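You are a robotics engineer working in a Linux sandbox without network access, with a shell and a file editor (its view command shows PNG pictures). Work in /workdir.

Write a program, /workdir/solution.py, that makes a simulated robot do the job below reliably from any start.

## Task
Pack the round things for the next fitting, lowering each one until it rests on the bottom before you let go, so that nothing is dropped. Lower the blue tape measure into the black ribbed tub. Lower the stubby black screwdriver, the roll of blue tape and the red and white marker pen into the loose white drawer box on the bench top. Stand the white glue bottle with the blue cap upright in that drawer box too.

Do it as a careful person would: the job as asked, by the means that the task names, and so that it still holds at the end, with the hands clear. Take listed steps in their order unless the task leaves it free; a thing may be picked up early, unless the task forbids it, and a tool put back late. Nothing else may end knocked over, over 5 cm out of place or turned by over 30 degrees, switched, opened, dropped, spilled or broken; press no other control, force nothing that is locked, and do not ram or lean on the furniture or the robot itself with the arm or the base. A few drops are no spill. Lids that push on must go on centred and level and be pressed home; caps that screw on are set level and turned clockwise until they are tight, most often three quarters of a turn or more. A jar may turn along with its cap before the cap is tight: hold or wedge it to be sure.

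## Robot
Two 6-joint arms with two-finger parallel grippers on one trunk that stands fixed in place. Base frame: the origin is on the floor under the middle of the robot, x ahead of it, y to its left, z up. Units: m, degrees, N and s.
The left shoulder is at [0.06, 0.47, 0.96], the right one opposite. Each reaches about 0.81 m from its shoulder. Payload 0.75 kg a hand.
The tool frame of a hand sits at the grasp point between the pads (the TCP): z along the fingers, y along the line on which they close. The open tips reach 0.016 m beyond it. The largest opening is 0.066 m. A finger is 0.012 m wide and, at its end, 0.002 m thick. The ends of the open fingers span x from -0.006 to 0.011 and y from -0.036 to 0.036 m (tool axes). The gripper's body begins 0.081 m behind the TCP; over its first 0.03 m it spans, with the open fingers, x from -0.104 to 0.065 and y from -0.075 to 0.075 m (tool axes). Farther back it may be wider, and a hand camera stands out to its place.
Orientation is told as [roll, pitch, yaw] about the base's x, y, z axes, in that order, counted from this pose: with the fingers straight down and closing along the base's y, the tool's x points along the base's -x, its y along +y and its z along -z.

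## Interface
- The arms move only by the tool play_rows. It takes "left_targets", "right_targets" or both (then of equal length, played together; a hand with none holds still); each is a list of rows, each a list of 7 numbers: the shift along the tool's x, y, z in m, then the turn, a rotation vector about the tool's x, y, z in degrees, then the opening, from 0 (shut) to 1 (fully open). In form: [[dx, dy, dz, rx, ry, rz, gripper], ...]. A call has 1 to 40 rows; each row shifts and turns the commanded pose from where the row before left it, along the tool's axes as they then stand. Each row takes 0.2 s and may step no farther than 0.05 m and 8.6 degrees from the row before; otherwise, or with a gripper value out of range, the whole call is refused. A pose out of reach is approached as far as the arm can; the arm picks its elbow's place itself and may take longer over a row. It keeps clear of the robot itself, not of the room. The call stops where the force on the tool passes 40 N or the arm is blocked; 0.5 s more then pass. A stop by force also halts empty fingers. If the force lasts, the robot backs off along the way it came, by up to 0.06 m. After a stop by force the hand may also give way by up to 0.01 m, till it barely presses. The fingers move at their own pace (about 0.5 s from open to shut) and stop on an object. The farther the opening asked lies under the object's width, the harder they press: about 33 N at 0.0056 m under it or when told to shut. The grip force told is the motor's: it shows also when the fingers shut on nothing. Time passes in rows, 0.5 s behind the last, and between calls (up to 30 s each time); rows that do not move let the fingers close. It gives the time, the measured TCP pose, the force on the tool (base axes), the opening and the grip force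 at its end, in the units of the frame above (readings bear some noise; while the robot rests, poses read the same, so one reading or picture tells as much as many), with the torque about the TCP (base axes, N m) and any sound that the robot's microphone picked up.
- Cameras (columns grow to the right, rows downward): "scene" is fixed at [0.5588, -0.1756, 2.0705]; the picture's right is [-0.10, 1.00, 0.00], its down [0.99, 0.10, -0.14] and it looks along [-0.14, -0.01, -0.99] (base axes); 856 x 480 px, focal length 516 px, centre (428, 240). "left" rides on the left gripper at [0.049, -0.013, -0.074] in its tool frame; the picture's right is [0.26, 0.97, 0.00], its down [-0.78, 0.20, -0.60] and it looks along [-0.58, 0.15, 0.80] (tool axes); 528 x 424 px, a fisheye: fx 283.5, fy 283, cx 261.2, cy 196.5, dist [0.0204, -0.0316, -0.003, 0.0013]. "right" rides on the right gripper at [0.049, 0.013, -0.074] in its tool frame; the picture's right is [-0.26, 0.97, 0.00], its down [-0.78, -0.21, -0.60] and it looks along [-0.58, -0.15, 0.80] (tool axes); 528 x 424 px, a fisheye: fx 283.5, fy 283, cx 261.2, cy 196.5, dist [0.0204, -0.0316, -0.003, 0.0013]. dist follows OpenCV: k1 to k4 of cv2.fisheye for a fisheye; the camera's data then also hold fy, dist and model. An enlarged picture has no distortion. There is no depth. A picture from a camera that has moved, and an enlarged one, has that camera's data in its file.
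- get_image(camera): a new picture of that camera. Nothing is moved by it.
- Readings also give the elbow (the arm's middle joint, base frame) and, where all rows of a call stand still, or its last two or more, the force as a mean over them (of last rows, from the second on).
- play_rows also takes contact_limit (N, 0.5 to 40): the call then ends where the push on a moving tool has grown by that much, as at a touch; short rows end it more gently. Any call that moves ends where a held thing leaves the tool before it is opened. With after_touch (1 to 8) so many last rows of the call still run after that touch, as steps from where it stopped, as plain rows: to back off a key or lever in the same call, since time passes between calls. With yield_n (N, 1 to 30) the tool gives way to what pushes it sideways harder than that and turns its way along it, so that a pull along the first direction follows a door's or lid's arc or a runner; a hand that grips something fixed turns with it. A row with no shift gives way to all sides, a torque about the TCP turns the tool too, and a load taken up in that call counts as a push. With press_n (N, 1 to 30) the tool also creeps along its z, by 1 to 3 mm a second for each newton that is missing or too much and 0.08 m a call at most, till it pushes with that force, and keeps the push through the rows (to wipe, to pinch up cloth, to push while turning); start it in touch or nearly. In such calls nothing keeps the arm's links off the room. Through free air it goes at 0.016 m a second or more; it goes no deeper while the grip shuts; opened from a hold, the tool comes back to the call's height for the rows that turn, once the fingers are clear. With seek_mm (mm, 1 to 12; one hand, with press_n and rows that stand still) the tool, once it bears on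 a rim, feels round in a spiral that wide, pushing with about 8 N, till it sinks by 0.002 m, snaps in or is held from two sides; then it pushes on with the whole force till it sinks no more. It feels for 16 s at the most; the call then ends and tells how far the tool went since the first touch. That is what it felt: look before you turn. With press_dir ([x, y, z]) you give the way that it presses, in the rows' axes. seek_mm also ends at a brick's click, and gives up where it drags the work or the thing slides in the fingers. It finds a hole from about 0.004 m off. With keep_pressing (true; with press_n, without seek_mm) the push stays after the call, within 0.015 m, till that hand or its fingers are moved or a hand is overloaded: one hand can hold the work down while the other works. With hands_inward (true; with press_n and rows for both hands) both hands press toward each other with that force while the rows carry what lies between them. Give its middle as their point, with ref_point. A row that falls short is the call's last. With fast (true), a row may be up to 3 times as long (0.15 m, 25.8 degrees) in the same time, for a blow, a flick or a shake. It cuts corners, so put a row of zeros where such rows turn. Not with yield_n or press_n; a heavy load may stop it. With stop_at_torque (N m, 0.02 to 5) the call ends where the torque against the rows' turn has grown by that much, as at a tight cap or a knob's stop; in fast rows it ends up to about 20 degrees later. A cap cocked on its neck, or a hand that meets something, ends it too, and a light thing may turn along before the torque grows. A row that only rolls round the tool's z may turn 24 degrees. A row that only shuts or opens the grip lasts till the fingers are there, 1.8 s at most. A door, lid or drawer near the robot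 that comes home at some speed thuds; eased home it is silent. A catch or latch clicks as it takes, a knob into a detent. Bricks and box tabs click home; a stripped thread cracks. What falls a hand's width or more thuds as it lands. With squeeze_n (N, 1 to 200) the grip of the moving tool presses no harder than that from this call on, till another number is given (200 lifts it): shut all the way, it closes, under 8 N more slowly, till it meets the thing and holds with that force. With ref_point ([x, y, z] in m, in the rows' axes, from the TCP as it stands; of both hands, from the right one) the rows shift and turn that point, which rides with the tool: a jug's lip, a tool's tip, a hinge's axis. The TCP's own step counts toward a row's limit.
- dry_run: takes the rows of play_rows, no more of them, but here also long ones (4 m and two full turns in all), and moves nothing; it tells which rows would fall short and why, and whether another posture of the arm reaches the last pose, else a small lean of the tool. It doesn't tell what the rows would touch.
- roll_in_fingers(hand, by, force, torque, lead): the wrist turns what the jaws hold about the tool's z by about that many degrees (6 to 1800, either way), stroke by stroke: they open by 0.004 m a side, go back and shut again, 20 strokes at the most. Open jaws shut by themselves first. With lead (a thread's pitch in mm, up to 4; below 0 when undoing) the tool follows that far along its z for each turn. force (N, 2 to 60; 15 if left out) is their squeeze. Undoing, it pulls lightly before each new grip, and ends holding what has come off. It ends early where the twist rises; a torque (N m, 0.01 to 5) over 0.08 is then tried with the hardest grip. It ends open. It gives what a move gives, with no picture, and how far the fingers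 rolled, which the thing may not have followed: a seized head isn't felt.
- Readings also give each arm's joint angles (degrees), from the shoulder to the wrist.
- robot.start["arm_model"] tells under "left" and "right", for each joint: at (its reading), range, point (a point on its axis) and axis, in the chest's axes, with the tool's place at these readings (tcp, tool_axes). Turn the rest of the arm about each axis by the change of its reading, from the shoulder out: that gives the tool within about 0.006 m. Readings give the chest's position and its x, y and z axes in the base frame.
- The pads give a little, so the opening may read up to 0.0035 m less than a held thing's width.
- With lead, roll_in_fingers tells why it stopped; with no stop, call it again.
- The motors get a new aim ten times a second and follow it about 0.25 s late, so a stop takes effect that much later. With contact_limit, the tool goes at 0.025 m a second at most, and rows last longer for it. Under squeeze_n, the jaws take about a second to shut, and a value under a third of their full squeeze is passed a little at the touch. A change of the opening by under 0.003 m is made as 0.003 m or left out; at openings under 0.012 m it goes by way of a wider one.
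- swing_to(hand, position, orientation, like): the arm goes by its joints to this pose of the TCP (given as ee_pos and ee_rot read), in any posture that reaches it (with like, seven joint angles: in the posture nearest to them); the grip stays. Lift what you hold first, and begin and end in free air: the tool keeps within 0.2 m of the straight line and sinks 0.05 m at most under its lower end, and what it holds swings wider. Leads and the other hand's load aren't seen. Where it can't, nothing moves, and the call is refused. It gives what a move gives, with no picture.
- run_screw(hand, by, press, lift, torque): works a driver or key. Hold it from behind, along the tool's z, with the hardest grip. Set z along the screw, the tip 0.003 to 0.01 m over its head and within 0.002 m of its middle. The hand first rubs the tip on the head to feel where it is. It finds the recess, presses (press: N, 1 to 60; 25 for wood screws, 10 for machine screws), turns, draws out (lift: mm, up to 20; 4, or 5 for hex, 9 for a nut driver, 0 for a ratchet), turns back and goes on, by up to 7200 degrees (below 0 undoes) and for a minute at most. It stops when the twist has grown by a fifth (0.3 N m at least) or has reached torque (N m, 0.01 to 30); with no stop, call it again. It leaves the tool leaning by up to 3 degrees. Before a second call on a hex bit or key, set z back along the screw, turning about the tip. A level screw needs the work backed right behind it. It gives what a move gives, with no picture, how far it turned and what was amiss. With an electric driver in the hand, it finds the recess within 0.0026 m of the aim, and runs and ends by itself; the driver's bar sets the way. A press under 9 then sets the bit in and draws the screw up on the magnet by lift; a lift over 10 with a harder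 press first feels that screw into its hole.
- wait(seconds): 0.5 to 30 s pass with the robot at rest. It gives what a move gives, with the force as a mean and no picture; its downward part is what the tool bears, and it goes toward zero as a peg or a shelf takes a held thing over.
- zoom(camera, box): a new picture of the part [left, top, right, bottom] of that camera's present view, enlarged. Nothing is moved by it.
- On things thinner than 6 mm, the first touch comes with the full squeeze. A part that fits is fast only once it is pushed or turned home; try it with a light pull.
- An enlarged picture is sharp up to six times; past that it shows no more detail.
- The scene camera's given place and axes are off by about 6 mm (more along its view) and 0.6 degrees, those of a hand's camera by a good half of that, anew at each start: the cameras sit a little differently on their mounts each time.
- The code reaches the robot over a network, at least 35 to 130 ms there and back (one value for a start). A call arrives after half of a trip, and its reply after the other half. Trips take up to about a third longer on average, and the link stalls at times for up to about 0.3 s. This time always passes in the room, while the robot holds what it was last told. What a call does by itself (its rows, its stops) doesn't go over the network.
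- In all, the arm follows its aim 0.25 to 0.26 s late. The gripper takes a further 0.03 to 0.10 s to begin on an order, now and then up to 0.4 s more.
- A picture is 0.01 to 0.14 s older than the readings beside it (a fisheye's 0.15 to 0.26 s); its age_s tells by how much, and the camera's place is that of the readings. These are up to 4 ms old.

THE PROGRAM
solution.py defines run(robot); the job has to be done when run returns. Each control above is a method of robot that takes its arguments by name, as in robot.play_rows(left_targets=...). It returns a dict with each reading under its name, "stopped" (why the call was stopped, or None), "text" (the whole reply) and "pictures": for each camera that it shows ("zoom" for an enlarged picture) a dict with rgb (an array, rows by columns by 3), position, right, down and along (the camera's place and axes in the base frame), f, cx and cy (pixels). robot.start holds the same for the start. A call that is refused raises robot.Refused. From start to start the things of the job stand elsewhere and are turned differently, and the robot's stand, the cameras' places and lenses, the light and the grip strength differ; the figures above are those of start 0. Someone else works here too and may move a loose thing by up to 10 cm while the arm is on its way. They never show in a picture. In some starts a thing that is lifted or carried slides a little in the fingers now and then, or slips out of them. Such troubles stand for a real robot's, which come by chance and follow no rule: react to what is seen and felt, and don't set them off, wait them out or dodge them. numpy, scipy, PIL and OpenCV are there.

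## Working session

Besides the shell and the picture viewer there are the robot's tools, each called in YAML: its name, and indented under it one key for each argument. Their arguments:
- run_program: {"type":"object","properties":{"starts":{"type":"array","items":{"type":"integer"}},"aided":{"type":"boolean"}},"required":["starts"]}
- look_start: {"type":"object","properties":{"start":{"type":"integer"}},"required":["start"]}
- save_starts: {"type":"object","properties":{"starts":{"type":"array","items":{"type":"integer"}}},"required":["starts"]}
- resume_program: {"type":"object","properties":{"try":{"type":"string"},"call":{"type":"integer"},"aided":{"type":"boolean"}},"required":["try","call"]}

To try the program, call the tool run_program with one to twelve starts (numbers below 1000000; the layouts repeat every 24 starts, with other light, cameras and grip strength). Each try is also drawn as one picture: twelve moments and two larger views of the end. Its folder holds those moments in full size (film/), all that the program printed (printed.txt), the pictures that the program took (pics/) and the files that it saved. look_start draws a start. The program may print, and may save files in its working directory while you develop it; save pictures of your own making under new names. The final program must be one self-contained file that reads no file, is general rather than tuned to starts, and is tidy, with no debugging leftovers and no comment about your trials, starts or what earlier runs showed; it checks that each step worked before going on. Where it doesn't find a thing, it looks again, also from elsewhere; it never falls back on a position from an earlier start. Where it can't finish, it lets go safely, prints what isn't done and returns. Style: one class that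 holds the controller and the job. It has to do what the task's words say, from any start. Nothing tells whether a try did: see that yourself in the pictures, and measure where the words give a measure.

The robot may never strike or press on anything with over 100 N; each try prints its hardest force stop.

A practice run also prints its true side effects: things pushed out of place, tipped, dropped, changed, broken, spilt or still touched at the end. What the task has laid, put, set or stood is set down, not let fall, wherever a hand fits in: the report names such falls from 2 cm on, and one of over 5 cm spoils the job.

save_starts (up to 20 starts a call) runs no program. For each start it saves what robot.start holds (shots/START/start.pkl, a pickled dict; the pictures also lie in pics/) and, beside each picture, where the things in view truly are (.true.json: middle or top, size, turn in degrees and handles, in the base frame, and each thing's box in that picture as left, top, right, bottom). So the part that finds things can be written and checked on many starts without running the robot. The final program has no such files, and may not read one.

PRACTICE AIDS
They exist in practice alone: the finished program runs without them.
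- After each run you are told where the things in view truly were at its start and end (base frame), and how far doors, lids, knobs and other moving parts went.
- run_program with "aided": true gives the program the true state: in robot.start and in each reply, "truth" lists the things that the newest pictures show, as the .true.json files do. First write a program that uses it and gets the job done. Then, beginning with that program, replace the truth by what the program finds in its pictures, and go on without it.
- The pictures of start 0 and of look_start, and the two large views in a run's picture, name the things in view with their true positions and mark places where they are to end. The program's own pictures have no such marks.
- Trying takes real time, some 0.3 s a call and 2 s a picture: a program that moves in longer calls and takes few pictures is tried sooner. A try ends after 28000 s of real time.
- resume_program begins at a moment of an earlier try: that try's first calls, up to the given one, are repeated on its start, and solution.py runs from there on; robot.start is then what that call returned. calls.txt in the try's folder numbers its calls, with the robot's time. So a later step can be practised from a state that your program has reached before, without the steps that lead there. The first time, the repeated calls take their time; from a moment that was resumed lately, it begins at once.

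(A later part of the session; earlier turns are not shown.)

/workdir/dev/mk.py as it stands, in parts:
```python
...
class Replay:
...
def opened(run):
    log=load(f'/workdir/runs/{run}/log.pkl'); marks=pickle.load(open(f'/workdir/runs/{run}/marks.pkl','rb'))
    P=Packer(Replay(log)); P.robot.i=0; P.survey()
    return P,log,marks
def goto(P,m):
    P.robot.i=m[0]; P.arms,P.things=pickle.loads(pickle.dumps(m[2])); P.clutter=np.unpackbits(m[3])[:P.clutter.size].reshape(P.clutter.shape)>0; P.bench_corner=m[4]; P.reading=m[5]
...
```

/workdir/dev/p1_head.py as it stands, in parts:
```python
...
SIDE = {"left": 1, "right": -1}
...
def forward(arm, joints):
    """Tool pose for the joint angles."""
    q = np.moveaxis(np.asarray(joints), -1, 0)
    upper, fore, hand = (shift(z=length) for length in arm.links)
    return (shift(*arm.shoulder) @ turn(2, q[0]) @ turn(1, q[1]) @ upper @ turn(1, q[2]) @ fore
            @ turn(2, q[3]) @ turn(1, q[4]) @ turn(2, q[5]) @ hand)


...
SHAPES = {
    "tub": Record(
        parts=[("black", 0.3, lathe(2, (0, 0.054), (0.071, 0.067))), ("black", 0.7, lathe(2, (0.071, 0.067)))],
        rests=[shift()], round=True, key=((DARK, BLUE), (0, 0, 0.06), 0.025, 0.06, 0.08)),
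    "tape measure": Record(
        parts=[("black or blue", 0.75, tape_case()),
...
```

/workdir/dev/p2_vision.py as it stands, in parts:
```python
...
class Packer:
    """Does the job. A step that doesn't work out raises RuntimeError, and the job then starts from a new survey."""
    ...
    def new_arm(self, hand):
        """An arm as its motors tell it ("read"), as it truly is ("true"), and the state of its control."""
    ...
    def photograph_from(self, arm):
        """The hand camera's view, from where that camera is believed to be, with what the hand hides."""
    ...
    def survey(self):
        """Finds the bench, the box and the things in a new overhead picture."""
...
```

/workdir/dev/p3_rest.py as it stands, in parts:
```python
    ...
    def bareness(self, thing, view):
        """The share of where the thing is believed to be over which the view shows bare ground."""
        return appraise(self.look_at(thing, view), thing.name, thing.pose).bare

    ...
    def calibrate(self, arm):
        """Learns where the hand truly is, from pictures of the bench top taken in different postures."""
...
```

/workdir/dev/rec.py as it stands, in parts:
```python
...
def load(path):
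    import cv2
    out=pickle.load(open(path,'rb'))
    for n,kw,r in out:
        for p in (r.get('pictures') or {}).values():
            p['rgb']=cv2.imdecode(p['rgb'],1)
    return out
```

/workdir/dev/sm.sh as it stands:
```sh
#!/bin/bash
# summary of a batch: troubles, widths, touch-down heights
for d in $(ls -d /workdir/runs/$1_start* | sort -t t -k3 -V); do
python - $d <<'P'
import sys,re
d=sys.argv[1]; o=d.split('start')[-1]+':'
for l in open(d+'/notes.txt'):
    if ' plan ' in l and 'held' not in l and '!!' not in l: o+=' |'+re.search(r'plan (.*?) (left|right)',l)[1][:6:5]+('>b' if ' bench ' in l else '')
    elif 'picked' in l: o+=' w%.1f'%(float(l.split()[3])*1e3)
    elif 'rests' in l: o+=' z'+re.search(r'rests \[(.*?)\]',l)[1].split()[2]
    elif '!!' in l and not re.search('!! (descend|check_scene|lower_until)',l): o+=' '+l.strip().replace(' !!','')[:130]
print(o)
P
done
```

```bash
cd /workdir/dev; cat > st1.py <<'E'
"""hand camera stress: calibration + checks under altered exposure / cast"""
from mk import *
from multiprocessing import Pool
cv2.setNumThreads(1)
G={'same':(1,1,1),'dark':(.5,.5,.5),'x1.4':(1.4,)*3,'x1.8':(1.8,)*3,'x2.4':(2.4,)*3,'red':(1.2,.92,.85),'cyan':(.82,1.05,1.05),'blue':(.9,1,1.25),'yel':(1.05,1.05,.78)}
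def one(run):
    P,log,marks=opened(run); out={}
    orig={i:r['pictures'][k['camera']]['rgb'] for i,(n,k,r) in enumerate(log) if n=='get_image' and k['camera']!='scene'}
    P.travel=lambda *a,**k:None
    for nm,g in G.items():
        for i,im in orig.items(): log[i][2]['pictures'][log[i][1]['camera']]['rgb']=np.clip(im*np.array(g),0,255).astype(np.uint8)
        gains={}; bad=[]; P.reading=log[0][2]
        ref=[m for m in marks if m[1]=='check'][0][2][0]; dev=[]
        for h in SIDE:
            arm=P.new_arm(h); P.robot.i=0
            try: P.calibrate(arm); gains[h]=arm.gain
            except RuntimeError: bad.append('cal '+h); continue
            q=arm.sightings[0].joints; dev.append(np.linalg.norm((forward(arm.true,q+arm.offsets)-forward(ref[h].true,q+ref[h].offsets))[:3,3])*1e3)
        b=[]
        for k,m in enumerate(marks):
            if m[1]=='check' and m[6][1] in SHAPES and m[6][0] in gains and marks[k+1][1]=='grip':
                goto(P,m); arm=P.arms[m[6][0]]; arm.gain=gains[arm.hand]; name=m[6][1]
                v=P.photograph_from(arm); b.append((P.bareness(P.things[name],v),name))
                if name!='tub':
                    P.reading=marks[k+1][5]; v=P.photograph_from(arm); b.append((P.bareness(P.things[name],v),name))
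        out[nm]=(bad,max(dev,default=0),max(b,default=(0,'')))
    return run,out
if __name__=='__main__':
    R=dict(Pool(2).map(one,[f'034_start{i}' for i in range(3000,3012)]))
    for nm in G:
        print(nm,'calfail',[(r[-4:],o[nm][0]) for r,o in R.items() if o[nm][0]],'dev',np.sort([o[nm][1] for o in R.values()])[-3:].round(1),'bare',[(round(float(x),2),n[:6]) for x,n in sorted(o[nm][2] for o in R.values())[-5:]])
E
time python st1.py
```

```text
same calfail [] dev [0.3 0.5 0.6] bare [(0.06, 'screwd'), (0.07, 'screwd'), (0.07, 'screwd'), (0.08, 'screwd'), (0.08, 'glue b')]
dark calfail [] dev [0.3 0.3 0.4] bare [(0.06, 'screwd'), (0.07, 'screwd'), (0.07, 'screwd'), (0.08, 'screwd'), (0.08, 'glue b')]
x1.4 calfail [] dev [0.4 0.4 0.4] bare [(0.06, 'screwd'), (0.07, 'screwd'), (0.07, 'screwd'), (0.08, 'screwd'), (0.08, 'glue b')]
x1.8 calfail [] dev [1.1 1.6 3.7] bare [(0.06, 'screwd'), (0.06, 'screwd'), (0.08, 'screwd'), (0.1, 'glue b'), (0.67, 'screwd')]
x2.4 calfail [('3000', ['cal left']), ('3002', ['cal left', 'cal right']), ('3005', ['cal left']), ('3006', ['cal right']), ('3008', ['cal right']), ('3010', ['cal left'])] dev [2.  2.  2.8] bare [(0.55, 'marker'), (0.66, 'tape m'), (0.67, 'screwd'), (0.68, 'screwd'), (0.71, 'tape m')]
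red calfail [] dev [0.4 0.4 0.9] bare [(0.06, 'screwd'), (0.07, 'screwd'), (0.07, 'screwd'), (0.08, 'glue b'), (0.08, 'screwd')]
cyan calfail [] dev [0.3 0.4 0.6] bare [(0.06, 'screwd'), (0.07, 'screwd'), (0.07, 'screwd'), (0.08, 'screwd'), (0.08, 'glue b')]
blue calfail [] dev [0.3 0.3 0.3] bare [(0.07, 'screwd'), (0.07, 'screwd'), (0.07, 'screwd'), (0.08, 'glue b'), (0.09, 'glue b')]
yel calfail [] dev [0.2 0.2 0.2] bare [(0.07, 'screwd'), (0.07, 'screwd'), (0.07, 'screwd'), (0.08, 'screwd'), (0.08, 'glue b')]
real	6m49.613s
user	12m43.772s
sys	0m14.988s
```

```bash
cd /workdir/dev; cat > st2.py <<'E'
"""overhead stress: survey under altered exposure / cast, compared with the unaltered survey"""
from mk import *
from multiprocessing import Pool
cv2.setNumThreads(1)
G={'same':(1,1,1),'dark':(.5,.5,.5),'x1.4':(1.4,)*3,'x1.7':(1.7,)*3,'x2.0':(2.,)*3,'red':(1.2,.92,.85),'cyan':(.82,1.05,1.05),'blue':(.9,1,1.25),'yel':(1.05,1.05,.78)}
def one(run):
    log=load(f'/workdir/runs/{run}/log.pkl'); marks=pickle.load(open(f'/workdir/runs/{run}/marks.pkl','rb')); out={}
    orig={i:r['pictures']['zoom']['rgb'] for i,(n,k,r) in enumerate(log) if n=='zoom'}
    sv=[m for m in marks if m[1]=='survey']; ref=None
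    for nm,g in G.items():
        for i,im in orig.items(): log[i][2]['pictures']['zoom']['rgb']=np.clip(im*np.array(g),0,255).astype(np.uint8)
        P=Packer(Replay(log)); res=[]
        for m in (sv[0],sv[-1]):
            P.robot.i=m[0]; P.things={}
            try: P.survey()
            except RuntimeError as e: pass
            res.append((P.things,P.clutter[:250].sum(),P.bench_corner))
        ref=ref or res; bad=[]
        for k,((t,c,b),(t0,c0,b0)) in enumerate(zip(res,ref)):
            for n in t0:
                if n not in t: bad.append(f'{k} no {n[:6]}')
                elif (d:=np.linalg.norm((t[n].pose-t0[n].pose)[:3,3]))>0.004: bad.append(f'{k} {n[:6]} {d*1e3:.0f}')
            if abs(c-c0)>0.3*c0: bad.append(f'{k} clutter {c/c0:.1f}')
            if (d:=np.linalg.norm((b-b0)[:3,3]))>0.01 and k==0: bad.append(f'corner {d*1e3:.0f}')
        out[nm]=bad
    return run,out
if __name__=='__main__':
    R=dict(Pool(2).map(one,[f'034_start{i}' for i in range(3000,3008)]))
    for nm in G: print(nm,[(r[-4:],o[nm]) for r,o in R.items() if o[nm]])
E
time python st2.py
```

```text
same []
dark []
x1.4 [('3000', ['0 box 4']), ('3002', ['0 box 13', '0 tub 5', '1 no glue b']), ('3006', ['0 box 12']), ('3007', ['0 box 11', '1 box 10'])]
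x1.7 [('3000', ['0 box 13', '0 clutter 4.6', '1 box 13']), ('3001', ['0 box 22', '0 no screwd', '0 clutter 3.7', '1 box 17', '1 no glue b', '1 clutter 3.8']), ('3002', ['0 box 18', '0 no tape m', '0 no screwd', '1 box 16', '1 no tape r', '1 no screwd', '1 no glue b']), ('3003', ['0 box 12', '0 no tape m', '0 clutter 1.4', '1 box 5']), ('3004', ['0 box 21', '0 clutter 1.8', '1 box 21', '1 no glue b', '1 clutter 1.5']), ('3005', ['0 box 31', '0 no tape m', '0 clutter 1.4', '1 box 31']), ('3006', ['0 box 17', '0 no screwd', '0 no tape m', '0 clutter 2.3', '1 box 17']), ('3007', ['0 box 19', '0 no tape m', '0 no glue b', '0 no tub', '0 clutter 4.9', 'corner 96', '1 box 20', '1 tub 9', '1 tape m 9', '1 clutter 4.5'])]
x2.0 [('3000', ['0 no box', '0 no tape r', '0 no marker', '0 no screwd', '0 no tape m', '0 no glue b', '0 no tub', '0 clutter 8.3', 'corner 325', '1 no box', '1 no tape r', '1 no screwd', '1 no marker', '1 no tub', '1 no glue b', '1 no tape m', '1 clutter 18.7']), ('3001', ['0 no box', '0 no tape r', '0 no marker', '0 no tape m', '0 no screwd', '0 no glue b', '0 no tub', '0 clutter 0.7', 'corner 249', '1 no box', '1 no tape r', '1 no screwd', '1 no marker', '1 no glue b', '1 no tub', '1 no tape m', '1 clutter 0.7']), ('3002', ['0 no box', '0 no tape r', '0 no marker', '0 no tape m', '0 no screwd', '0 no glue b', '0 no tub', '0 clutter 2.3', 'corner 271', '1 no box', '1 no tape r', '1 no screwd', '1 no marker', '1 no tub', '1 no glue b', '1 no tape m', '1 clutter 2.3']), ('3003', ['0 box 17', '0 no tape m', '0 no glue b', '0 no screwd', '0 no tub', '0 clutter 5.8', '1 box 16', '1 no screwd', '1 no glue b', '1 clutter 2.4']), ('3004', ['0 box 20', '0 no screwd', '0 no tape m', '0 clutter 3.4', '1 box 24', '1 no glue b', '1 clutter 3.0']), ('3005', ['0 no box', '0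 no tape r', '0 no marker', '0 no tape m', '0 no screwd', '0 no glue b', '0 no tub', '0 clutter 17.5', 'corner 319', '1 box 15', '1 no screwd', '1 tub 674', '1 no glue b', '1 no tape m', '1 clutter 62.2']), ('3006', ['0 box 17', '0 no marker', '0 no screwd', '0 no tape m', '0 no glue b', '0 tub 323', '0 clutter 9.3', 'corner 149', '1 box 17', '1 no tape r', '1 no screwd', '1 tub 323', '1 no glue b', '1 no tape m', '1 clutter 6.4']), ('3007', ['0 no box', '0 no tape r', '0 no marker', '0 no tape m', '0 no screwd', '0 no glue b', '0 no tub', '0 clutter 0.3', 'corner 259', '1 no box', '1 no tape r', '1 no marker', '1 no screwd', '1 no tub', '1 no glue b', '1 no tape m', '1 clutter 1.5'])]
red [('3000', ['0 tub 6'])]
cyan []
blue [('3000', ['0 no marker', '0 clutter 0.7']), ('3001', ['0 clutter 0.6', '1 clutter 0.6']), ('3007', ['0 no marker', '0 clutter 0.5', '1 clutter 0.5'])]
yel []
real	8m49.855s
user	16m11.486s
sys	0m6.092s
```

run_program:
  starts: [3007,3008,3010,3012,3013,3014,3015,3016,3017,3018,3019,3020]

```text
start 3007: the program ran to its end; ended at 374 s after 213 calls; force stops 0; side effects: none; picture: runs/035_start3007/film.png
truly, at the start (base frame, m): tape measure middle [0.399, -0.281, 0.853], turned 170.0 degrees; ribbed tub middle [0.304, -0.166, 0.855], turned -174.0 degrees; stubby screwdriver middle [0.444, -0.376, 0.836], turned -168.0 degrees; drawer box middle [0.6, 0.05, 0.87], turned -90.0 degrees; masking tape middle [0.324, 0.349, 0.832], turned -141.0 degrees; marker pen middle [0.311, 0.002, 0.829], turned 118.0 degrees; glue bottle middle [0.498, 0.436, 0.902], turned -17.0 degrees; glue bottle cap middle [0.498, 0.436, 0.976], turned -17.0 degrees
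truly, at the end (base frame, m): tape measure middle [0.301, -0.165, 0.857], turned 150.0 degrees; ribbed tub middle [0.304, -0.166, 0.855], turned -174.0 degrees; stubby screwdriver middle [0.539, -0.105, 0.844], turned 92.0 degrees; drawer box middle [0.6, 0.05, 0.87], turned -90.0 degrees; masking tape middle [0.544, 0.055, 0.84], turned -88.0 degrees; marker pen middle [0.554, 0.167, 0.837], turned 150.0 degrees; glue bottle middle [0.6, 0.227, 0.91], turned -56.0 degrees
truly, parts that move: left release lever of the drawer box slides from 0 (shut) to 4 (open) mm: -0 at the start, -0 to -0 on the way, -0 at the end; first runner screw slides from 0 (shut) to 12 (open) mm: 0 at the start, 0 to 0 on the way, 0 at the end; second runner screw slides from 0 (shut) to 12 (open) mm: 0 at the start, 0 to 0 on the way, 0 at the end; right release lever of the drawer box slides from 0 (shut) to 4 (open) mm: -0 at the start, -0 to -0 on the way, -0 at the end; first nail slides from 0 (shut) to 14 (open) mm: 0 at the start, 0 to 0 on the way, 0 at the end; third runner screw slides from 0 (shut) to 12 (open) mm: 0 at the start, 0 to 0 on the way, 0 at the end; drill chuck turns from 0 (shut) to 360 (open) degrees: 0 at the start, 0 to 0 on the way, 0 at the end; drill battery release button turns from 0 (shut) to 12 (open) degrees: -0 at the start, -0 to -0 on the way, -0 at the end

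start 3008: the program ran to its end; ended at 371 s after 210 calls; force stops 0; side effects: none; picture: runs/035_start3008/film.png
truly, at the start (base frame, m): tape measure middle [0.417, -0.321, 0.853], turned 64.0 degrees; ribbed tub middle [0.33, -0.15, 0.855], turned -90.0 degrees; stubby screwdriver middle [0.306, -0.282, 0.836], turned 118.0 degrees; drawer box middle [0.6, 0.05, 0.87], turned -90.0 degrees; masking tape middle [0.331, 0.296, 0.832], turned -171.0 degrees; marker pen middle [0.294, 0.083, 0.829], turned 136.0 degrees; glue bottle middle [0.46, 0.405, 0.902], turned 5.0 degrees; glue bottle cap middle [0.46, 0.405, 0.976], turned 5.0 degrees
truly, at the end (base frame, m): tape measure middle [0.329, -0.151, 0.857], turned 0.0 degrees; ribbed tub middle [0.33, -0.15, 0.855], turned -90.0 degrees; stubby screwdriver middle [0.589, -0.078, 0.844], turned 16.0 degrees; drawer box middle [0.6, 0.05, 0.87], turned -90.0 degrees; masking tape middle [0.546, 0.057, 0.84], turned 133.0 degrees; marker pen middle [0.557, 0.167, 0.837], turned 150.0 degrees; glue bottle middle [0.589, 0.23, 0.91], turned -6.0 degrees
truly, parts that move: left release lever of the drawer box slides from 0 (shut) to 4 (open) mm: -0 at the start, -0 to -0 on the way, -0 at the end; first runner screw slides from 0 (shut) to 12 (open) mm: 0 at the start, 0 to 0 on the way, 0 at the end; second runner screw slides from 0 (shut) to 12 (open) mm: 0 at the start, 0 to 0 on the way, 0 at the end; right release lever of the drawer box slides from 0 (shut) to 4 (open) mm: -0 at the start, -0 to -0 on the way, -0 at the end; first nail slides from 0 (shut) to 14 (open) mm: 0 at the start, 0 to 0 on the way, 0 at the end; second nail slides from 0 (shut) to 14 (open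) mm: 0 at the start, 0 to 0 on the way, 0 at the end; drill chuck turns from 0 (shut) to 360 (open) degrees: 0 at the start, 0 to 0 on the way, 0 at the end; drill battery release button turns from 0 (shut) to 12 (open) degrees: -0 at the start, -0 to -0 on the way, -0 at the end

start 3010: the program ran to its end; ended at 404 s after 208 calls; force stops 0; side effects: none; picture: runs/035_start3010/film.png
truly, at the start (base frame, m): tape measure middle [0.415, -0.214, 0.853], turned -125.0 degrees; ribbed tub middle [0.259, -0.051, 0.855], turned 80.0 degrees; stubby screwdriver middle [0.219, -0.241, 0.836], turned 87.0 degrees; drawer box middle [0.55, 0.1, 0.87], turned -90.0 degrees; masking tape middle [0.251, 0.252, 0.832], turned -85.0 degrees; marker pen middle [0.243, 0.106, 0.829], turned -73.0 degrees; glue bottle middle [0.276, 0.439, 0.902], turned -72.0 degrees; glue bottle cap middle [0.276, 0.439, 0.976], turned -72.0 degrees
truly, at the end (base frame, m): tape measure middle [0.258, -0.047, 0.857], turned 165.0 degrees; ribbed tub middle [0.259, -0.051, 0.855], turned 80.0 degrees; stubby screwdriver middle [0.502, -0.05, 0.844], turned 85.0 degrees; drawer box middle [0.55, 0.1, 0.87], turned -90.0 degrees; masking tape middle [0.479, 0.124, 0.84], turned -96.0 degrees; marker pen middle [0.503, 0.242, 0.837], turned -44.0 degrees; glue bottle middle [0.6, 0.256, 0.91], turned -152.0 degrees
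truly, parts that move: first runner screw slides from 0 (shut) to 12 (open) mm: 0 at the start, 0 to 0 on the way, 0 at the end; second runner screw slides from 0 (shut) to 12 (open) mm: 0 at the start, 0 to 0 on the way, 0 at the end; third runner screw slides from 0 (shut) to 12 (open) mm: 0 at the start, 0 to 0 on the way, 0 at the end; right release lever of the drawer box slides from 0 (shut) to 4 (open) mm: -0 at the start, -0 to -0 on the way, -0 at the end; first nail slides from 0 (shut) to 14 (open) mm: 0 at the start, 0 to 0 on the way, 0 at the end; drill chuck turns from 0 (shut) to 360 (open) degrees: 0 at the start, 0 to 0 on the way, 0 at the end; drill battery release button turns from 0 (shut) to 12 (open) degrees: -0 at the start, -0 to -0 on the way, -0 at the end; drill trigger slides from 0 (shut) to 8 (open) mm: -0 at the start, -0 to -0 on the way, -0 at the end

start 3012: the program ran to its end; ended at 477 s after 261 calls; force stops 0; side effects: none; picture: runs/035_start3012/film.png
truly, at the start (base frame, m): tape measure middle [0.433, -0.151, 0.853], turned 8.0 degrees; ribbed tub middle [0.33, -0.05, 0.855], turned -90.0 degrees; stubby screwdriver middle [0.37, -0.279, 0.836], turned -112.0 degrees; drawer box middle [0.67, 0.119, 0.87], turned 91.0 degrees; masking tape middle [0.359, 0.365, 0.832], turned 66.0 degrees; marker pen middle [0.342, 0.12, 0.829], turned 100.0 degrees; glue bottle middle [0.332, 0.534, 0.902], turned 129.0 degrees; glue bottle cap middle [0.332, 0.534, 0.976], turned 129.0 degrees
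truly, at the end (base frame, m): tape measure middle [0.328, -0.049, 0.857], turned 15.0 degrees; ribbed tub middle [0.33, -0.05, 0.855], turned -90.0 degrees; stubby screwdriver middle [0.597, 0.271, 0.844], turned 137.0 degrees; drawer box middle [0.67, 0.119, 0.87], turned 91.0 degrees; masking tape middle [0.63, 0.104, 0.84], turned 123.0 degrees; marker pen middle [0.613, 0.201, 0.837], turned -178.0 degrees; glue bottle middle [0.679, 0.3, 0.91], turned 54.0 degrees
truly, parts that move: first runner screw slides from 0 (shut) to 12 (open) mm: 0 at the start, 0 to 0 on the way, 0 at the end; second runner screw slides from 0 (shut) to 12 (open) mm: 0 at the start, 0 to 0 on the way, 0 at the end; third runner screw slides from 0 (shut) to 12 (open) mm: 0 at the start, 0 to 0 on the way, 0 at the end; left release lever of the drawer box slides from 0 (shut) to 4 (open) mm: -0 at the start, -0 to -0 on the way, -0 at the end; first nail slides from 0 (shut) to 14 (open) mm: 0 at the start, 0 to 0 on the way, 0 at the end; second nail slides from 0 (shut) to 14 (open) mm: 0 at the start, 0 to 0 on the way, 0 at the end; drill chuck turns from 0 (shut) to 360 (open) degrees: 0 at the start, 0 to 0 on the way, 0 at the end; spare battery release button turns from 0 (shut) to 12 (open) degrees: -0 at the start, -0 to -0 on the way, -0 at the end
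Trouble: the screwdriver is no longer where it was

start 3013: the program ran to its end; ended at 382 s after 212 calls; force stops 0; side effects: none; picture: runs/035_start3013/film.png
truly, at the start (base frame, m): tape measure middle [0.4, -0.387, 0.853], turned 15.0 degrees; ribbed tub middle [0.33, -0.15, 0.855], turned -90.0 degrees; stubby screwdriver middle [0.362, -0.284, 0.836], turned -89.0 degrees; drawer box middle [0.634, 0.036, 0.87], turned 100.0 degrees; masking tape middle [0.327, 0.248, 0.832], turned -169.0 degrees; marker pen middle [0.33, 0.076, 0.829], turned -91.0 degrees; glue bottle middle [0.4, 0.491, 0.902], turned -140.0 degrees; glue bottle cap middle [0.4, 0.491, 0.976], turned -140.0 degrees
truly, at the end (base frame, m): tape measure middle [0.328, -0.15, 0.857], turned 15.0 degrees; ribbed tub middle [0.33, -0.15, 0.855], turned -90.0 degrees; stubby screwdriver middle [0.601, -0.115, 0.844], turned -167.0 degrees; drawer box middle [0.634, 0.036, 0.87], turned 100.0 degrees; masking tape middle [0.587, 0.062, 0.84], turned 161.0 degrees; marker pen middle [0.58, 0.157, 0.837], turned 0.0 degrees; glue bottle middle [0.651, 0.222, 0.91], turned 130.0 degrees
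truly, parts that move: right release lever of the drawer box slides from 0 (shut) to 4 (open) mm: -0 at the start, -0 to -0 on the way, -0 at the end; first runner screw slides from 0 (shut) to 12 (open) mm: 0 at the start, 0 to 0 on the way, 0 at the end; second runner screw slides from 0 (shut) to 12 (open) mm: 0 at the start, 0 to 0 on the way, 0 at the end; left release lever of the drawer box slides from 0 (shut) to 4 (open) mm: -0 at the start, -0 to -0 on the way, -0 at the end; drill chuck turns from 0 (shut) to 360 (open) degrees: 0 at the start, 0 to 0 on the way, 0 at the end; drill trigger slides from 0 (shut) to 8 (open) mm: -0 at the start, -0 to -0 on the way, -0 at the end; drill battery release button turns from 0 (shut) to 12 (open) degrees: -0 at the start, -0 to -0 on the way, -0 at the end; direction switch slides from 0 (shut) to 8 (open) mm: 0 at the start, 0 to 0 on the way, 0 at the end

start 3014: the program ran to its end; ended at 472 s after 249 calls; force stops 0; side effects: none; picture: runs/035_start3014/film.png
truly, at the start (base frame, m): tape measure middle [0.447, -0.231, 0.853], turned -19.0 degrees; ribbed tub middle [0.289, -0.166, 0.855], turned -105.0 degrees; stubby screwdriver middle [0.322, -0.39, 0.836], turned -132.0 degrees; drawer box middle [0.586, 0.107, 0.87], turned 96.0 degrees; masking tape middle [0.281, 0.251, 0.832], turned 60.0 degrees; marker pen middle [0.315, 0.064, 0.829], turned -128.0 degrees; glue bottle middle [0.271, 0.415, 0.902], turned 132.0 degrees; glue bottle cap middle [0.271, 0.415, 0.976], turned 132.0 degrees
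truly, at the end (base frame, m): tape measure middle [0.289, -0.165, 0.857], turned 0.0 degrees; ribbed tub middle [0.289, -0.166, 0.855], turned -105.0 degrees; stubby screwdriver middle [0.608, 0.228, 0.844], turned -5.0 degrees; drawer box middle [0.586, 0.107, 0.87], turned 96.0 degrees; masking tape middle [0.519, 0.108, 0.84], turned 19.0 degrees; marker pen middle [0.502, 0.238, 0.837], turned 45.0 degrees; glue bottle middle [0.636, 0.294, 0.91], turned 66.0 degrees
truly, parts that move: right release lever of the drawer box slides from 0 (shut) to 4 (open) mm: -0 at the start, -0 to -0 on the way, -0 at the end; first runner screw slides from 0 (shut) to 12 (open) mm: 0 at the start, 0 to 0 on the way, 0 at the end; second runner screw slides from 0 (shut) to 12 (open) mm: 0 at the start, 0 to 0 on the way, 0 at the end; left release lever of the drawer box slides from 0 (shut) to 4 (open) mm: -0 at the start, -0 to -0 on the way, -0 at the end; first nail slides from 0 (shut) to 14 (open) mm: 0 at the start, 0 to 0 on the way, 0 at the end; drill chuck turns from 0 (shut) to 360 (open) degrees: 0 at the start, 0 to 0 on the way, 0 at the end; third runner screw slides from 0 (shut) to 12 (open) mm: 0 at the start, 0 to 0 on the way, 0 at the end; second nail slides from 0 (shut) to 14 (open) mm: 0 at the start, 0 to 0 on the way, 0 at the end

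start 3015: the program ran to its end; ended at 365 s after 208 calls; force stops 0; side effects: none; picture: runs/035_start3015/film.png
truly, at the start (base frame, m): tape measure middle [0.537, -0.266, 0.853], turned 139.0 degrees; ribbed tub middle [0.308, -0.164, 0.855], turned -164.0 degrees; stubby screwdriver middle [0.309, -0.326, 0.836], turned -59.0 degrees; drawer box middle [0.6, 0.05, 0.87], turned -90.0 degrees; masking tape middle [0.313, 0.209, 0.832], turned -169.0 degrees; marker pen middle [0.294, 0.012, 0.829], turned -42.0 degrees; glue bottle middle [0.41, 0.391, 0.902], turned -92.0 degrees; glue bottle cap middle [0.41, 0.391, 0.976], turned -92.0 degrees; side panel middle [0.595, -0.55, 0.835], turned -90.0 degrees
truly, at the end (base frame, m): tape measure middle [0.31, -0.162, 0.857], turned 0.0 degrees; ribbed tub middle [0.308, -0.164, 0.855], turned -164.0 degrees; stubby screwdriver middle [0.541, -0.078, 0.844], turned -166.0 degrees; drawer box middle [0.6, 0.05, 0.87], turned -90.0 degrees; masking tape middle [0.546, 0.059, 0.84], turned 146.0 degrees; marker pen middle [0.558, 0.168, 0.837], turned -30.0 degrees; glue bottle middle [0.589, 0.235, 0.91], turned -122.0 degrees
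truly, parts that move: left release lever of the drawer box slides from 0 (shut) to 4 (open) mm: -0 at the start, -0 to -0 on the way, -0 at the end; first runner screw slides from 0 (shut) to 12 (open) mm: 0 at the start, 0 to 0 on the way, 0 at the end; second runner screw slides from 0 (shut) to 12 (open) mm: 0 at the start, 0 to 0 on the way, 0 at the end; right release lever of the drawer box slides from 0 (shut) to 4 (open) mm: -0 at the start, -0 to -0 on the way, -0 at the end; drill chuck turns from 0 (shut) to 360 (open) degrees: 0 at the start, 0 to 0 on the way, 0 at the end; drill battery release button turns from 0 (shut) to 12 (open) degrees: -0 at the start, -0 to -0 on the way, -0 at the end; drill trigger slides from 0 (shut) to 8 (open) mm: -0 at the start, -0 to -0 on the way, -0 at the end; first nail slides from 0 (shut) to 14 (open) mm: 0 at the start, 0 to 0 on the way, 0 at the end

start 3016: the program ran to its end; ended at 385 s after 212 calls; force stops 0; side effects: none; picture: runs/035_start3016/film.png
truly, at the start (base frame, m): tape measure middle [0.403, -0.289, 0.853], turned 99.0 degrees; ribbed tub middle [0.33, -0.15, 0.855], turned -90.0 degrees; stubby screwdriver middle [0.327, -0.392, 0.836], turned -7.0 degrees; drawer box middle [0.621, 0.014, 0.87], turned 92.0 degrees; masking tape middle [0.331, 0.305, 0.832], turned -150.0 degrees; marker pen middle [0.316, 0.005, 0.829], turned -99.0 degrees; glue bottle middle [0.397, 0.455, 0.902], turned 109.0 degrees; glue bottle cap middle [0.397, 0.455, 0.976], turned 109.0 degrees
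truly, at the end (base frame, m): tape measure middle [0.326, -0.149, 0.857], turned 0.0 degrees; ribbed tub middle [0.33, -0.15, 0.855], turned -90.0 degrees; stubby screwdriver middle [0.587, -0.113, 0.844], turned 45.0 degrees; drawer box middle [0.621, 0.014, 0.87], turned 92.0 degrees; masking tape middle [0.577, 0.042, 0.84], turned 155.0 degrees; marker pen middle [0.556, 0.152, 0.837], turned 0.0 degrees; glue bottle middle [0.664, 0.195, 0.91], turned 30.0 degrees
truly, parts that move: right release lever of the drawer box slides from 0 (shut) to 4 (open) mm: -0 at the start, -0 to -0 on the way, -0 at the end; first runner screw slides from 0 (shut) to 12 (open) mm: 0 at the start, 0 to 0 on the way, 0 at the end; second runner screw slides from 0 (shut) to 12 (open) mm: 0 at the start, 0 to 0 on the way, 0 at the end; left release lever of the drawer box slides from 0 (shut) to 4 (open) mm: -0 at the start, -0 to -0 on the way, -0 at the end; drill chuck turns from 0 (shut) to 360 (open) degrees: 0 at the start, 0 to 0 on the way, 0 at the end; drill trigger slides from 0 (shut) to 8 (open) mm: -0 at the start, -0 to -0 on the way, -0 at the end; direction switch slides from 0 (shut) to 8 (open) mm: 0 at the start, 0 to 0 on the way, 0 at the end; spare battery release button turns from 0 (shut) to 12 (open) degrees: -0 at the start, -0 to -0 on the way, -0 at the end

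start 3017: the program ran to its end; ended at 364 s after 210 calls; force stops 0; side effects: none; picture: runs/035_start3017/film.png
truly, at the start (base frame, m): tape measure middle [0.475, -0.425, 0.853], turned 106.0 degrees; ribbed tub middle [0.314, -0.158, 0.855], turned -26.0 degrees; stubby screwdriver middle [0.322, -0.441, 0.836], turned -49.0 degrees; drawer box middle [0.637, 0.022, 0.87], turned 87.0 degrees; masking tape middle [0.321, 0.261, 0.832], turned 107.0 degrees; marker pen middle [0.334, -0.002, 0.829], turned -31.0 degrees; glue bottle middle [0.439, 0.485, 0.902], turned -79.0 degrees
truly, at the end (base frame, m): tape measure middle [0.311, -0.158, 0.857], turned -2.0 degrees; ribbed tub middle [0.314, -0.158, 0.855], turned -26.0 degrees; stubby screwdriver middle [0.629, -0.107, 0.844], turned -1.0 degrees; drawer box middle [0.637, 0.022, 0.87], turned 87.0 degrees; masking tape middle [0.596, 0.045, 0.84], turned 170.0 degrees; marker pen middle [0.613, 0.153, 0.837], turned 0.0 degrees; glue bottle middle [0.6, 0.216, 0.91], turned -129.0 degrees
truly, parts that move: right release lever of the drawer box slides from 0 (shut) to 4 (open) mm: -0 at the start, -0 to -0 on the way, -0 at the end; first runner screw slides from 0 (shut) to 12 (open) mm: 0 at the start, 0 to 0 on the way, 0 at the end; second runner screw slides from 0 (shut) to 12 (open) mm: 0 at the start, 0 to 0 on the way, 0 at the end; left release lever of the drawer box slides from 0 (shut) to 4 (open) mm: -0 at the start, -0 to -0 on the way, -0 at the end; first nail slides from 0 (shut) to 14 (open) mm: 0 at the start, 0 to 0 on the way, 0 at the end; drill chuck turns from 0 (shut) to 360 (open) degrees: 0 at the start, 0 to 0 on the way, 0 at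 the end; drill trigger slides from 0 (shut) to 8 (open) mm: -0 at the start, -0 to -0 on the way, -0 at the end; direction switch slides from 0 (shut) to 8 (open) mm: 0 at the start, 0 to 0 on the way, 0 at the end

start 3018: the program ran to its end; ended at 436 s after 249 calls; force stops 0; side effects: none; picture: runs/035_start3018/film.png
truly, at the start (base frame, m): tape measure middle [0.543, -0.228, 0.853], turned -16.0 degrees; ribbed tub middle [0.369, -0.074, 0.855], turned -108.0 degrees; stubby screwdriver middle [0.344, -0.328, 0.836], turned -100.0 degrees; drawer box middle [0.65, 0.1, 0.87], turned -90.0 degrees; masking tape middle [0.38, 0.239, 0.832], turned 79.0 degrees; marker pen middle [0.359, 0.143, 0.829], turned -177.0 degrees; glue bottle middle [0.428, 0.411, 0.902], turned -14.0 degrees; glue bottle cap middle [0.428, 0.411, 0.976], turned -14.0 degrees
truly, at the end (base frame, m): tape measure middle [0.367, -0.073, 0.857], turned 2.0 degrees; ribbed tub middle [0.369, -0.074, 0.855], turned -108.0 degrees; stubby screwdriver middle [0.699, 0.211, 0.844], turned -14.0 degrees; drawer box middle [0.65, 0.1, 0.87], turned -90.0 degrees; masking tape middle [0.609, 0.137, 0.84], turned 48.0 degrees; marker pen middle [0.616, 0.259, 0.837], turned -164.0 degrees; glue bottle middle [0.539, 0.054, 0.91], turned -79.0 degrees
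truly, parts that move: first runner screw slides from 0 (shut) to 12 (open) mm: 0 at the start, 0 to 0 on the way, 0 at the end; second runner screw slides from 0 (shut) to 12 (open) mm: 0 at the start, 0 to 0 on the way, 0 at the end; third runner screw slides from 0 (shut) to 12 (open) mm: 0 at the start, 0 to 0 on the way, 0 at the end; right release lever of the drawer box slides from 0 (shut) to 4 (open) mm: -0 at the start, -0 to -0 on the way, -0 at the end; drill chuck turns from 0 (shut) to 360 (open) degrees: 0 at the start, 0 to 0 on the way, 0 at the end; first nail slides from 0 (shut) to 14 (open) mm: 0 at the start, 0 to 0 on the way, 0 at the end

start 3019: the program ran to its end; ended at 380 s after 208 calls; force stops 0; side effects: none; picture: runs/035_start3019/film.png
truly, at the start (base frame, m): tape measure middle [0.313, -0.247, 0.853], turned -160.0 degrees; ribbed tub middle [0.363, -0.101, 0.855], turned 99.0 degrees; stubby screwdriver middle [0.367, -0.38, 0.836], turned -128.0 degrees; drawer box middle [0.647, 0.013, 0.87], turned -94.0 degrees; masking tape middle [0.361, 0.268, 0.832], turned -83.0 degrees; marker pen middle [0.242, 0.118, 0.829], turned 116.0 degrees; glue bottle middle [0.403, 0.46, 0.902], turned 49.0 degrees; glue bottle cap middle [0.403, 0.46, 0.976], turned 49.0 degrees
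truly, at the end (base frame, m): tape measure middle [0.365, -0.097, 0.857], turned 165.0 degrees; ribbed tub middle [0.363, -0.101, 0.855], turned 99.0 degrees; stubby screwdriver middle [0.59, -0.103, 0.844], turned -164.0 degrees; drawer box middle [0.647, 0.013, 0.87], turned -94.0 degrees; masking tape middle [0.623, 0.086, 0.84], turned -13.0 degrees; marker pen middle [0.587, 0.173, 0.837], turned 0.0 degrees; glue bottle middle [0.539, 0.019, 0.91], turned -26.0 degrees
truly, parts that move: left release lever of the drawer box slides from 0 (shut) to 4 (open) mm: -0 at the start, -0 to -0 on the way, -0 at the end; first runner screw slides from 0 (shut) to 12 (open) mm: 0 at the start, 0 to 0 on the way, 0 at the end; second runner screw slides from 0 (shut) to 12 (open) mm: 0 at the start, 0 to 0 on the way, 0 at the end; right release lever of the drawer box slides from 0 (shut) to 4 (open) mm: -0 at the start, -0 to -0 on the way, -0 at the end; first nail slides from 0 (shut) to 14 (open) mm: 0 at the start, 0 to 0 on the way, 0 at the end; third runner screw slides from 0 (shut) to 12 (open) mm: 0 at the start, 0 to 0 on the way, 0 at the end; second nail slides from 0 (shut) to 14 (open) mm: 0 at the start, 0 to 0 on the way, 0 at the end; drill chuck turns from 0 (shut) to 360 (open) degrees: 0 at the start, 0 to 0 on the way, 0 at the end

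start 3020: the program ran to its end; ended at 378 s after 208 calls; force stops 0; side effects: none; picture: runs/035_start3020/film.png
truly, at the start (base frame, m): tape measure middle [0.347, -0.388, 0.853], turned 127.0 degrees; ribbed tub middle [0.293, -0.123, 0.855], turned -179.0 degrees; stubby screwdriver middle [0.386, -0.283, 0.836], turned -140.0 degrees; drawer box middle [0.597, 0.083, 0.87], turned 90.0 degrees; masking tape middle [0.287, 0.302, 0.832], turned -108.0 degrees; marker pen middle [0.287, 0.006, 0.829], turned 159.0 degrees; glue bottle middle [0.427, 0.451, 0.902], turned 85.0 degrees; glue bottle cap middle [0.427, 0.451, 0.976], turned 85.0 degrees
truly, at the end (base frame, m): tape measure middle [0.292, -0.122, 0.857], turned 134.0 degrees; ribbed tub middle [0.293, -0.123, 0.855], turned -179.0 degrees; stubby screwdriver middle [0.527, -0.058, 0.844], turned -163.0 degrees; drawer box middle [0.597, 0.083, 0.87], turned 90.0 degrees; masking tape middle [0.586, 0.24, 0.84], turned -31.0 degrees; marker pen middle [0.575, 0.118, 0.837], turned 150.0 degrees; glue bottle middle [0.5, 0.083, 0.91], turned 30.0 degrees
truly, parts that move: right release lever of the drawer box slides from 0 (shut) to 4 (open) mm: -0 at the start, -0 to -0 on the way, -0 at the end; first runner screw slides from 0 (shut) to 12 (open) mm: 0 at the start, 0 to 0 on the way, 0 at the end; second runner screw slides from 0 (shut) to 12 (open) mm: 0 at the start, 0 to 0 on the way, 0 at the end; third runner screw slides from 0 (shut) to 12 (open) mm: 0 at the start, 0 to 0 on the way, 0 at the end; first nail slides from 0 (shut) to 14 (open) mm: 0 at the start, 0 to 0 on the way, 0 at the end; left release lever of the drawer box slides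 from 0 (shut) to 4 (open) mm: -0 at the start, -0 to -0 on the way, -0 at the end; second nail slides from 0 (shut) to 14 (open) mm: 0 at the start, 0 to 0 on the way, 0 at the end; drill chuck turns from 0 (shut) to 360 (open) degrees: 0 at the start, 0 to 0 on the way, 0 at the end
```

```bash
cd /workdir/dev; ./sm.sh 035
```

```text
3007: |tm w31.7 z-3.1 |sd w34.3 z-2.2 |tr w17.9 z-3.5 |mr w15.6 z-3.3 |gb w27.3 z-0.7
3008: |tm w31.6 z-1.9 |sd w33.2 z-1.5 |tr w15.6 z-1.6 |mr w15.6 z-2. |gb w27.6 z-2.3
3010: |tm w31.6 z1. |sd w35.1 z6.9 |tr w17.3 z-0.2 |mr w15.6 z-1.2 |gb w27.7 z2.5
3012: |tm w31.6 z-1.5 |sd>b [75 147s] pick_up the screwdriver is no longer where it was |sd>b w35.4 z4.8 |sd w34.3 z-2.5 |tr w16.5 z-1.8 |mr w18.9 z-1. |gb w27.8 z-1.3
3013: |tm w31.7 z-1. |sd w34.6 z-2.7 |tr w18.2 z-2. |mr w15.7 z-2.3 |gb w27.5 z-2.5
3014: |tm w31.7 z-1.6 |sd>b w34.1 z-0.6 |sd w33.8 z-2.4 |tr w17.7 z-1.3 |mr w15.6 z-1.3 |gb w27.6 z-0.5
3015: |tm w31.4 z-2. |sd w34.4 z-1.5 |tr w17.8 z1.3 |mr w15.5 z-0.1 |gb w27.8 z-0.2
3016: |tm w31.6 z-1.4 |sd w34.0 z-1.5 |tr w18.0 z-0.6 |mr w15.6 z-1.2 |gb w27.6 z-1.8
3017: |tm w32.0 z-0.3 |sd w33.3 z-2.1 |tr w17.7 z-0.6 |mr w15.6 z-0.9 |gb w27.5 z-0.4
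3018: |tm w31.6 z-1.3 |sd>b w34.0 z-0.4 |sd w33.3 z-0.7 |tr w18.0 z3.2 |mr w15.6 z-1.1 |gb w27.5 z-0.8
3019: |tm w31.6 z-1.4 |sd w34.2 z-2.1 |tr w18.5 z0.3 |mr w15.6 z1.1 |gb w27.4 z2.4
3020: |tm w31.6 z-1.6 |sd w33.4 z1. |tr w15.6 z0.2 |mr w15.6 z0.3 |gb w27.6 z-0.1
```

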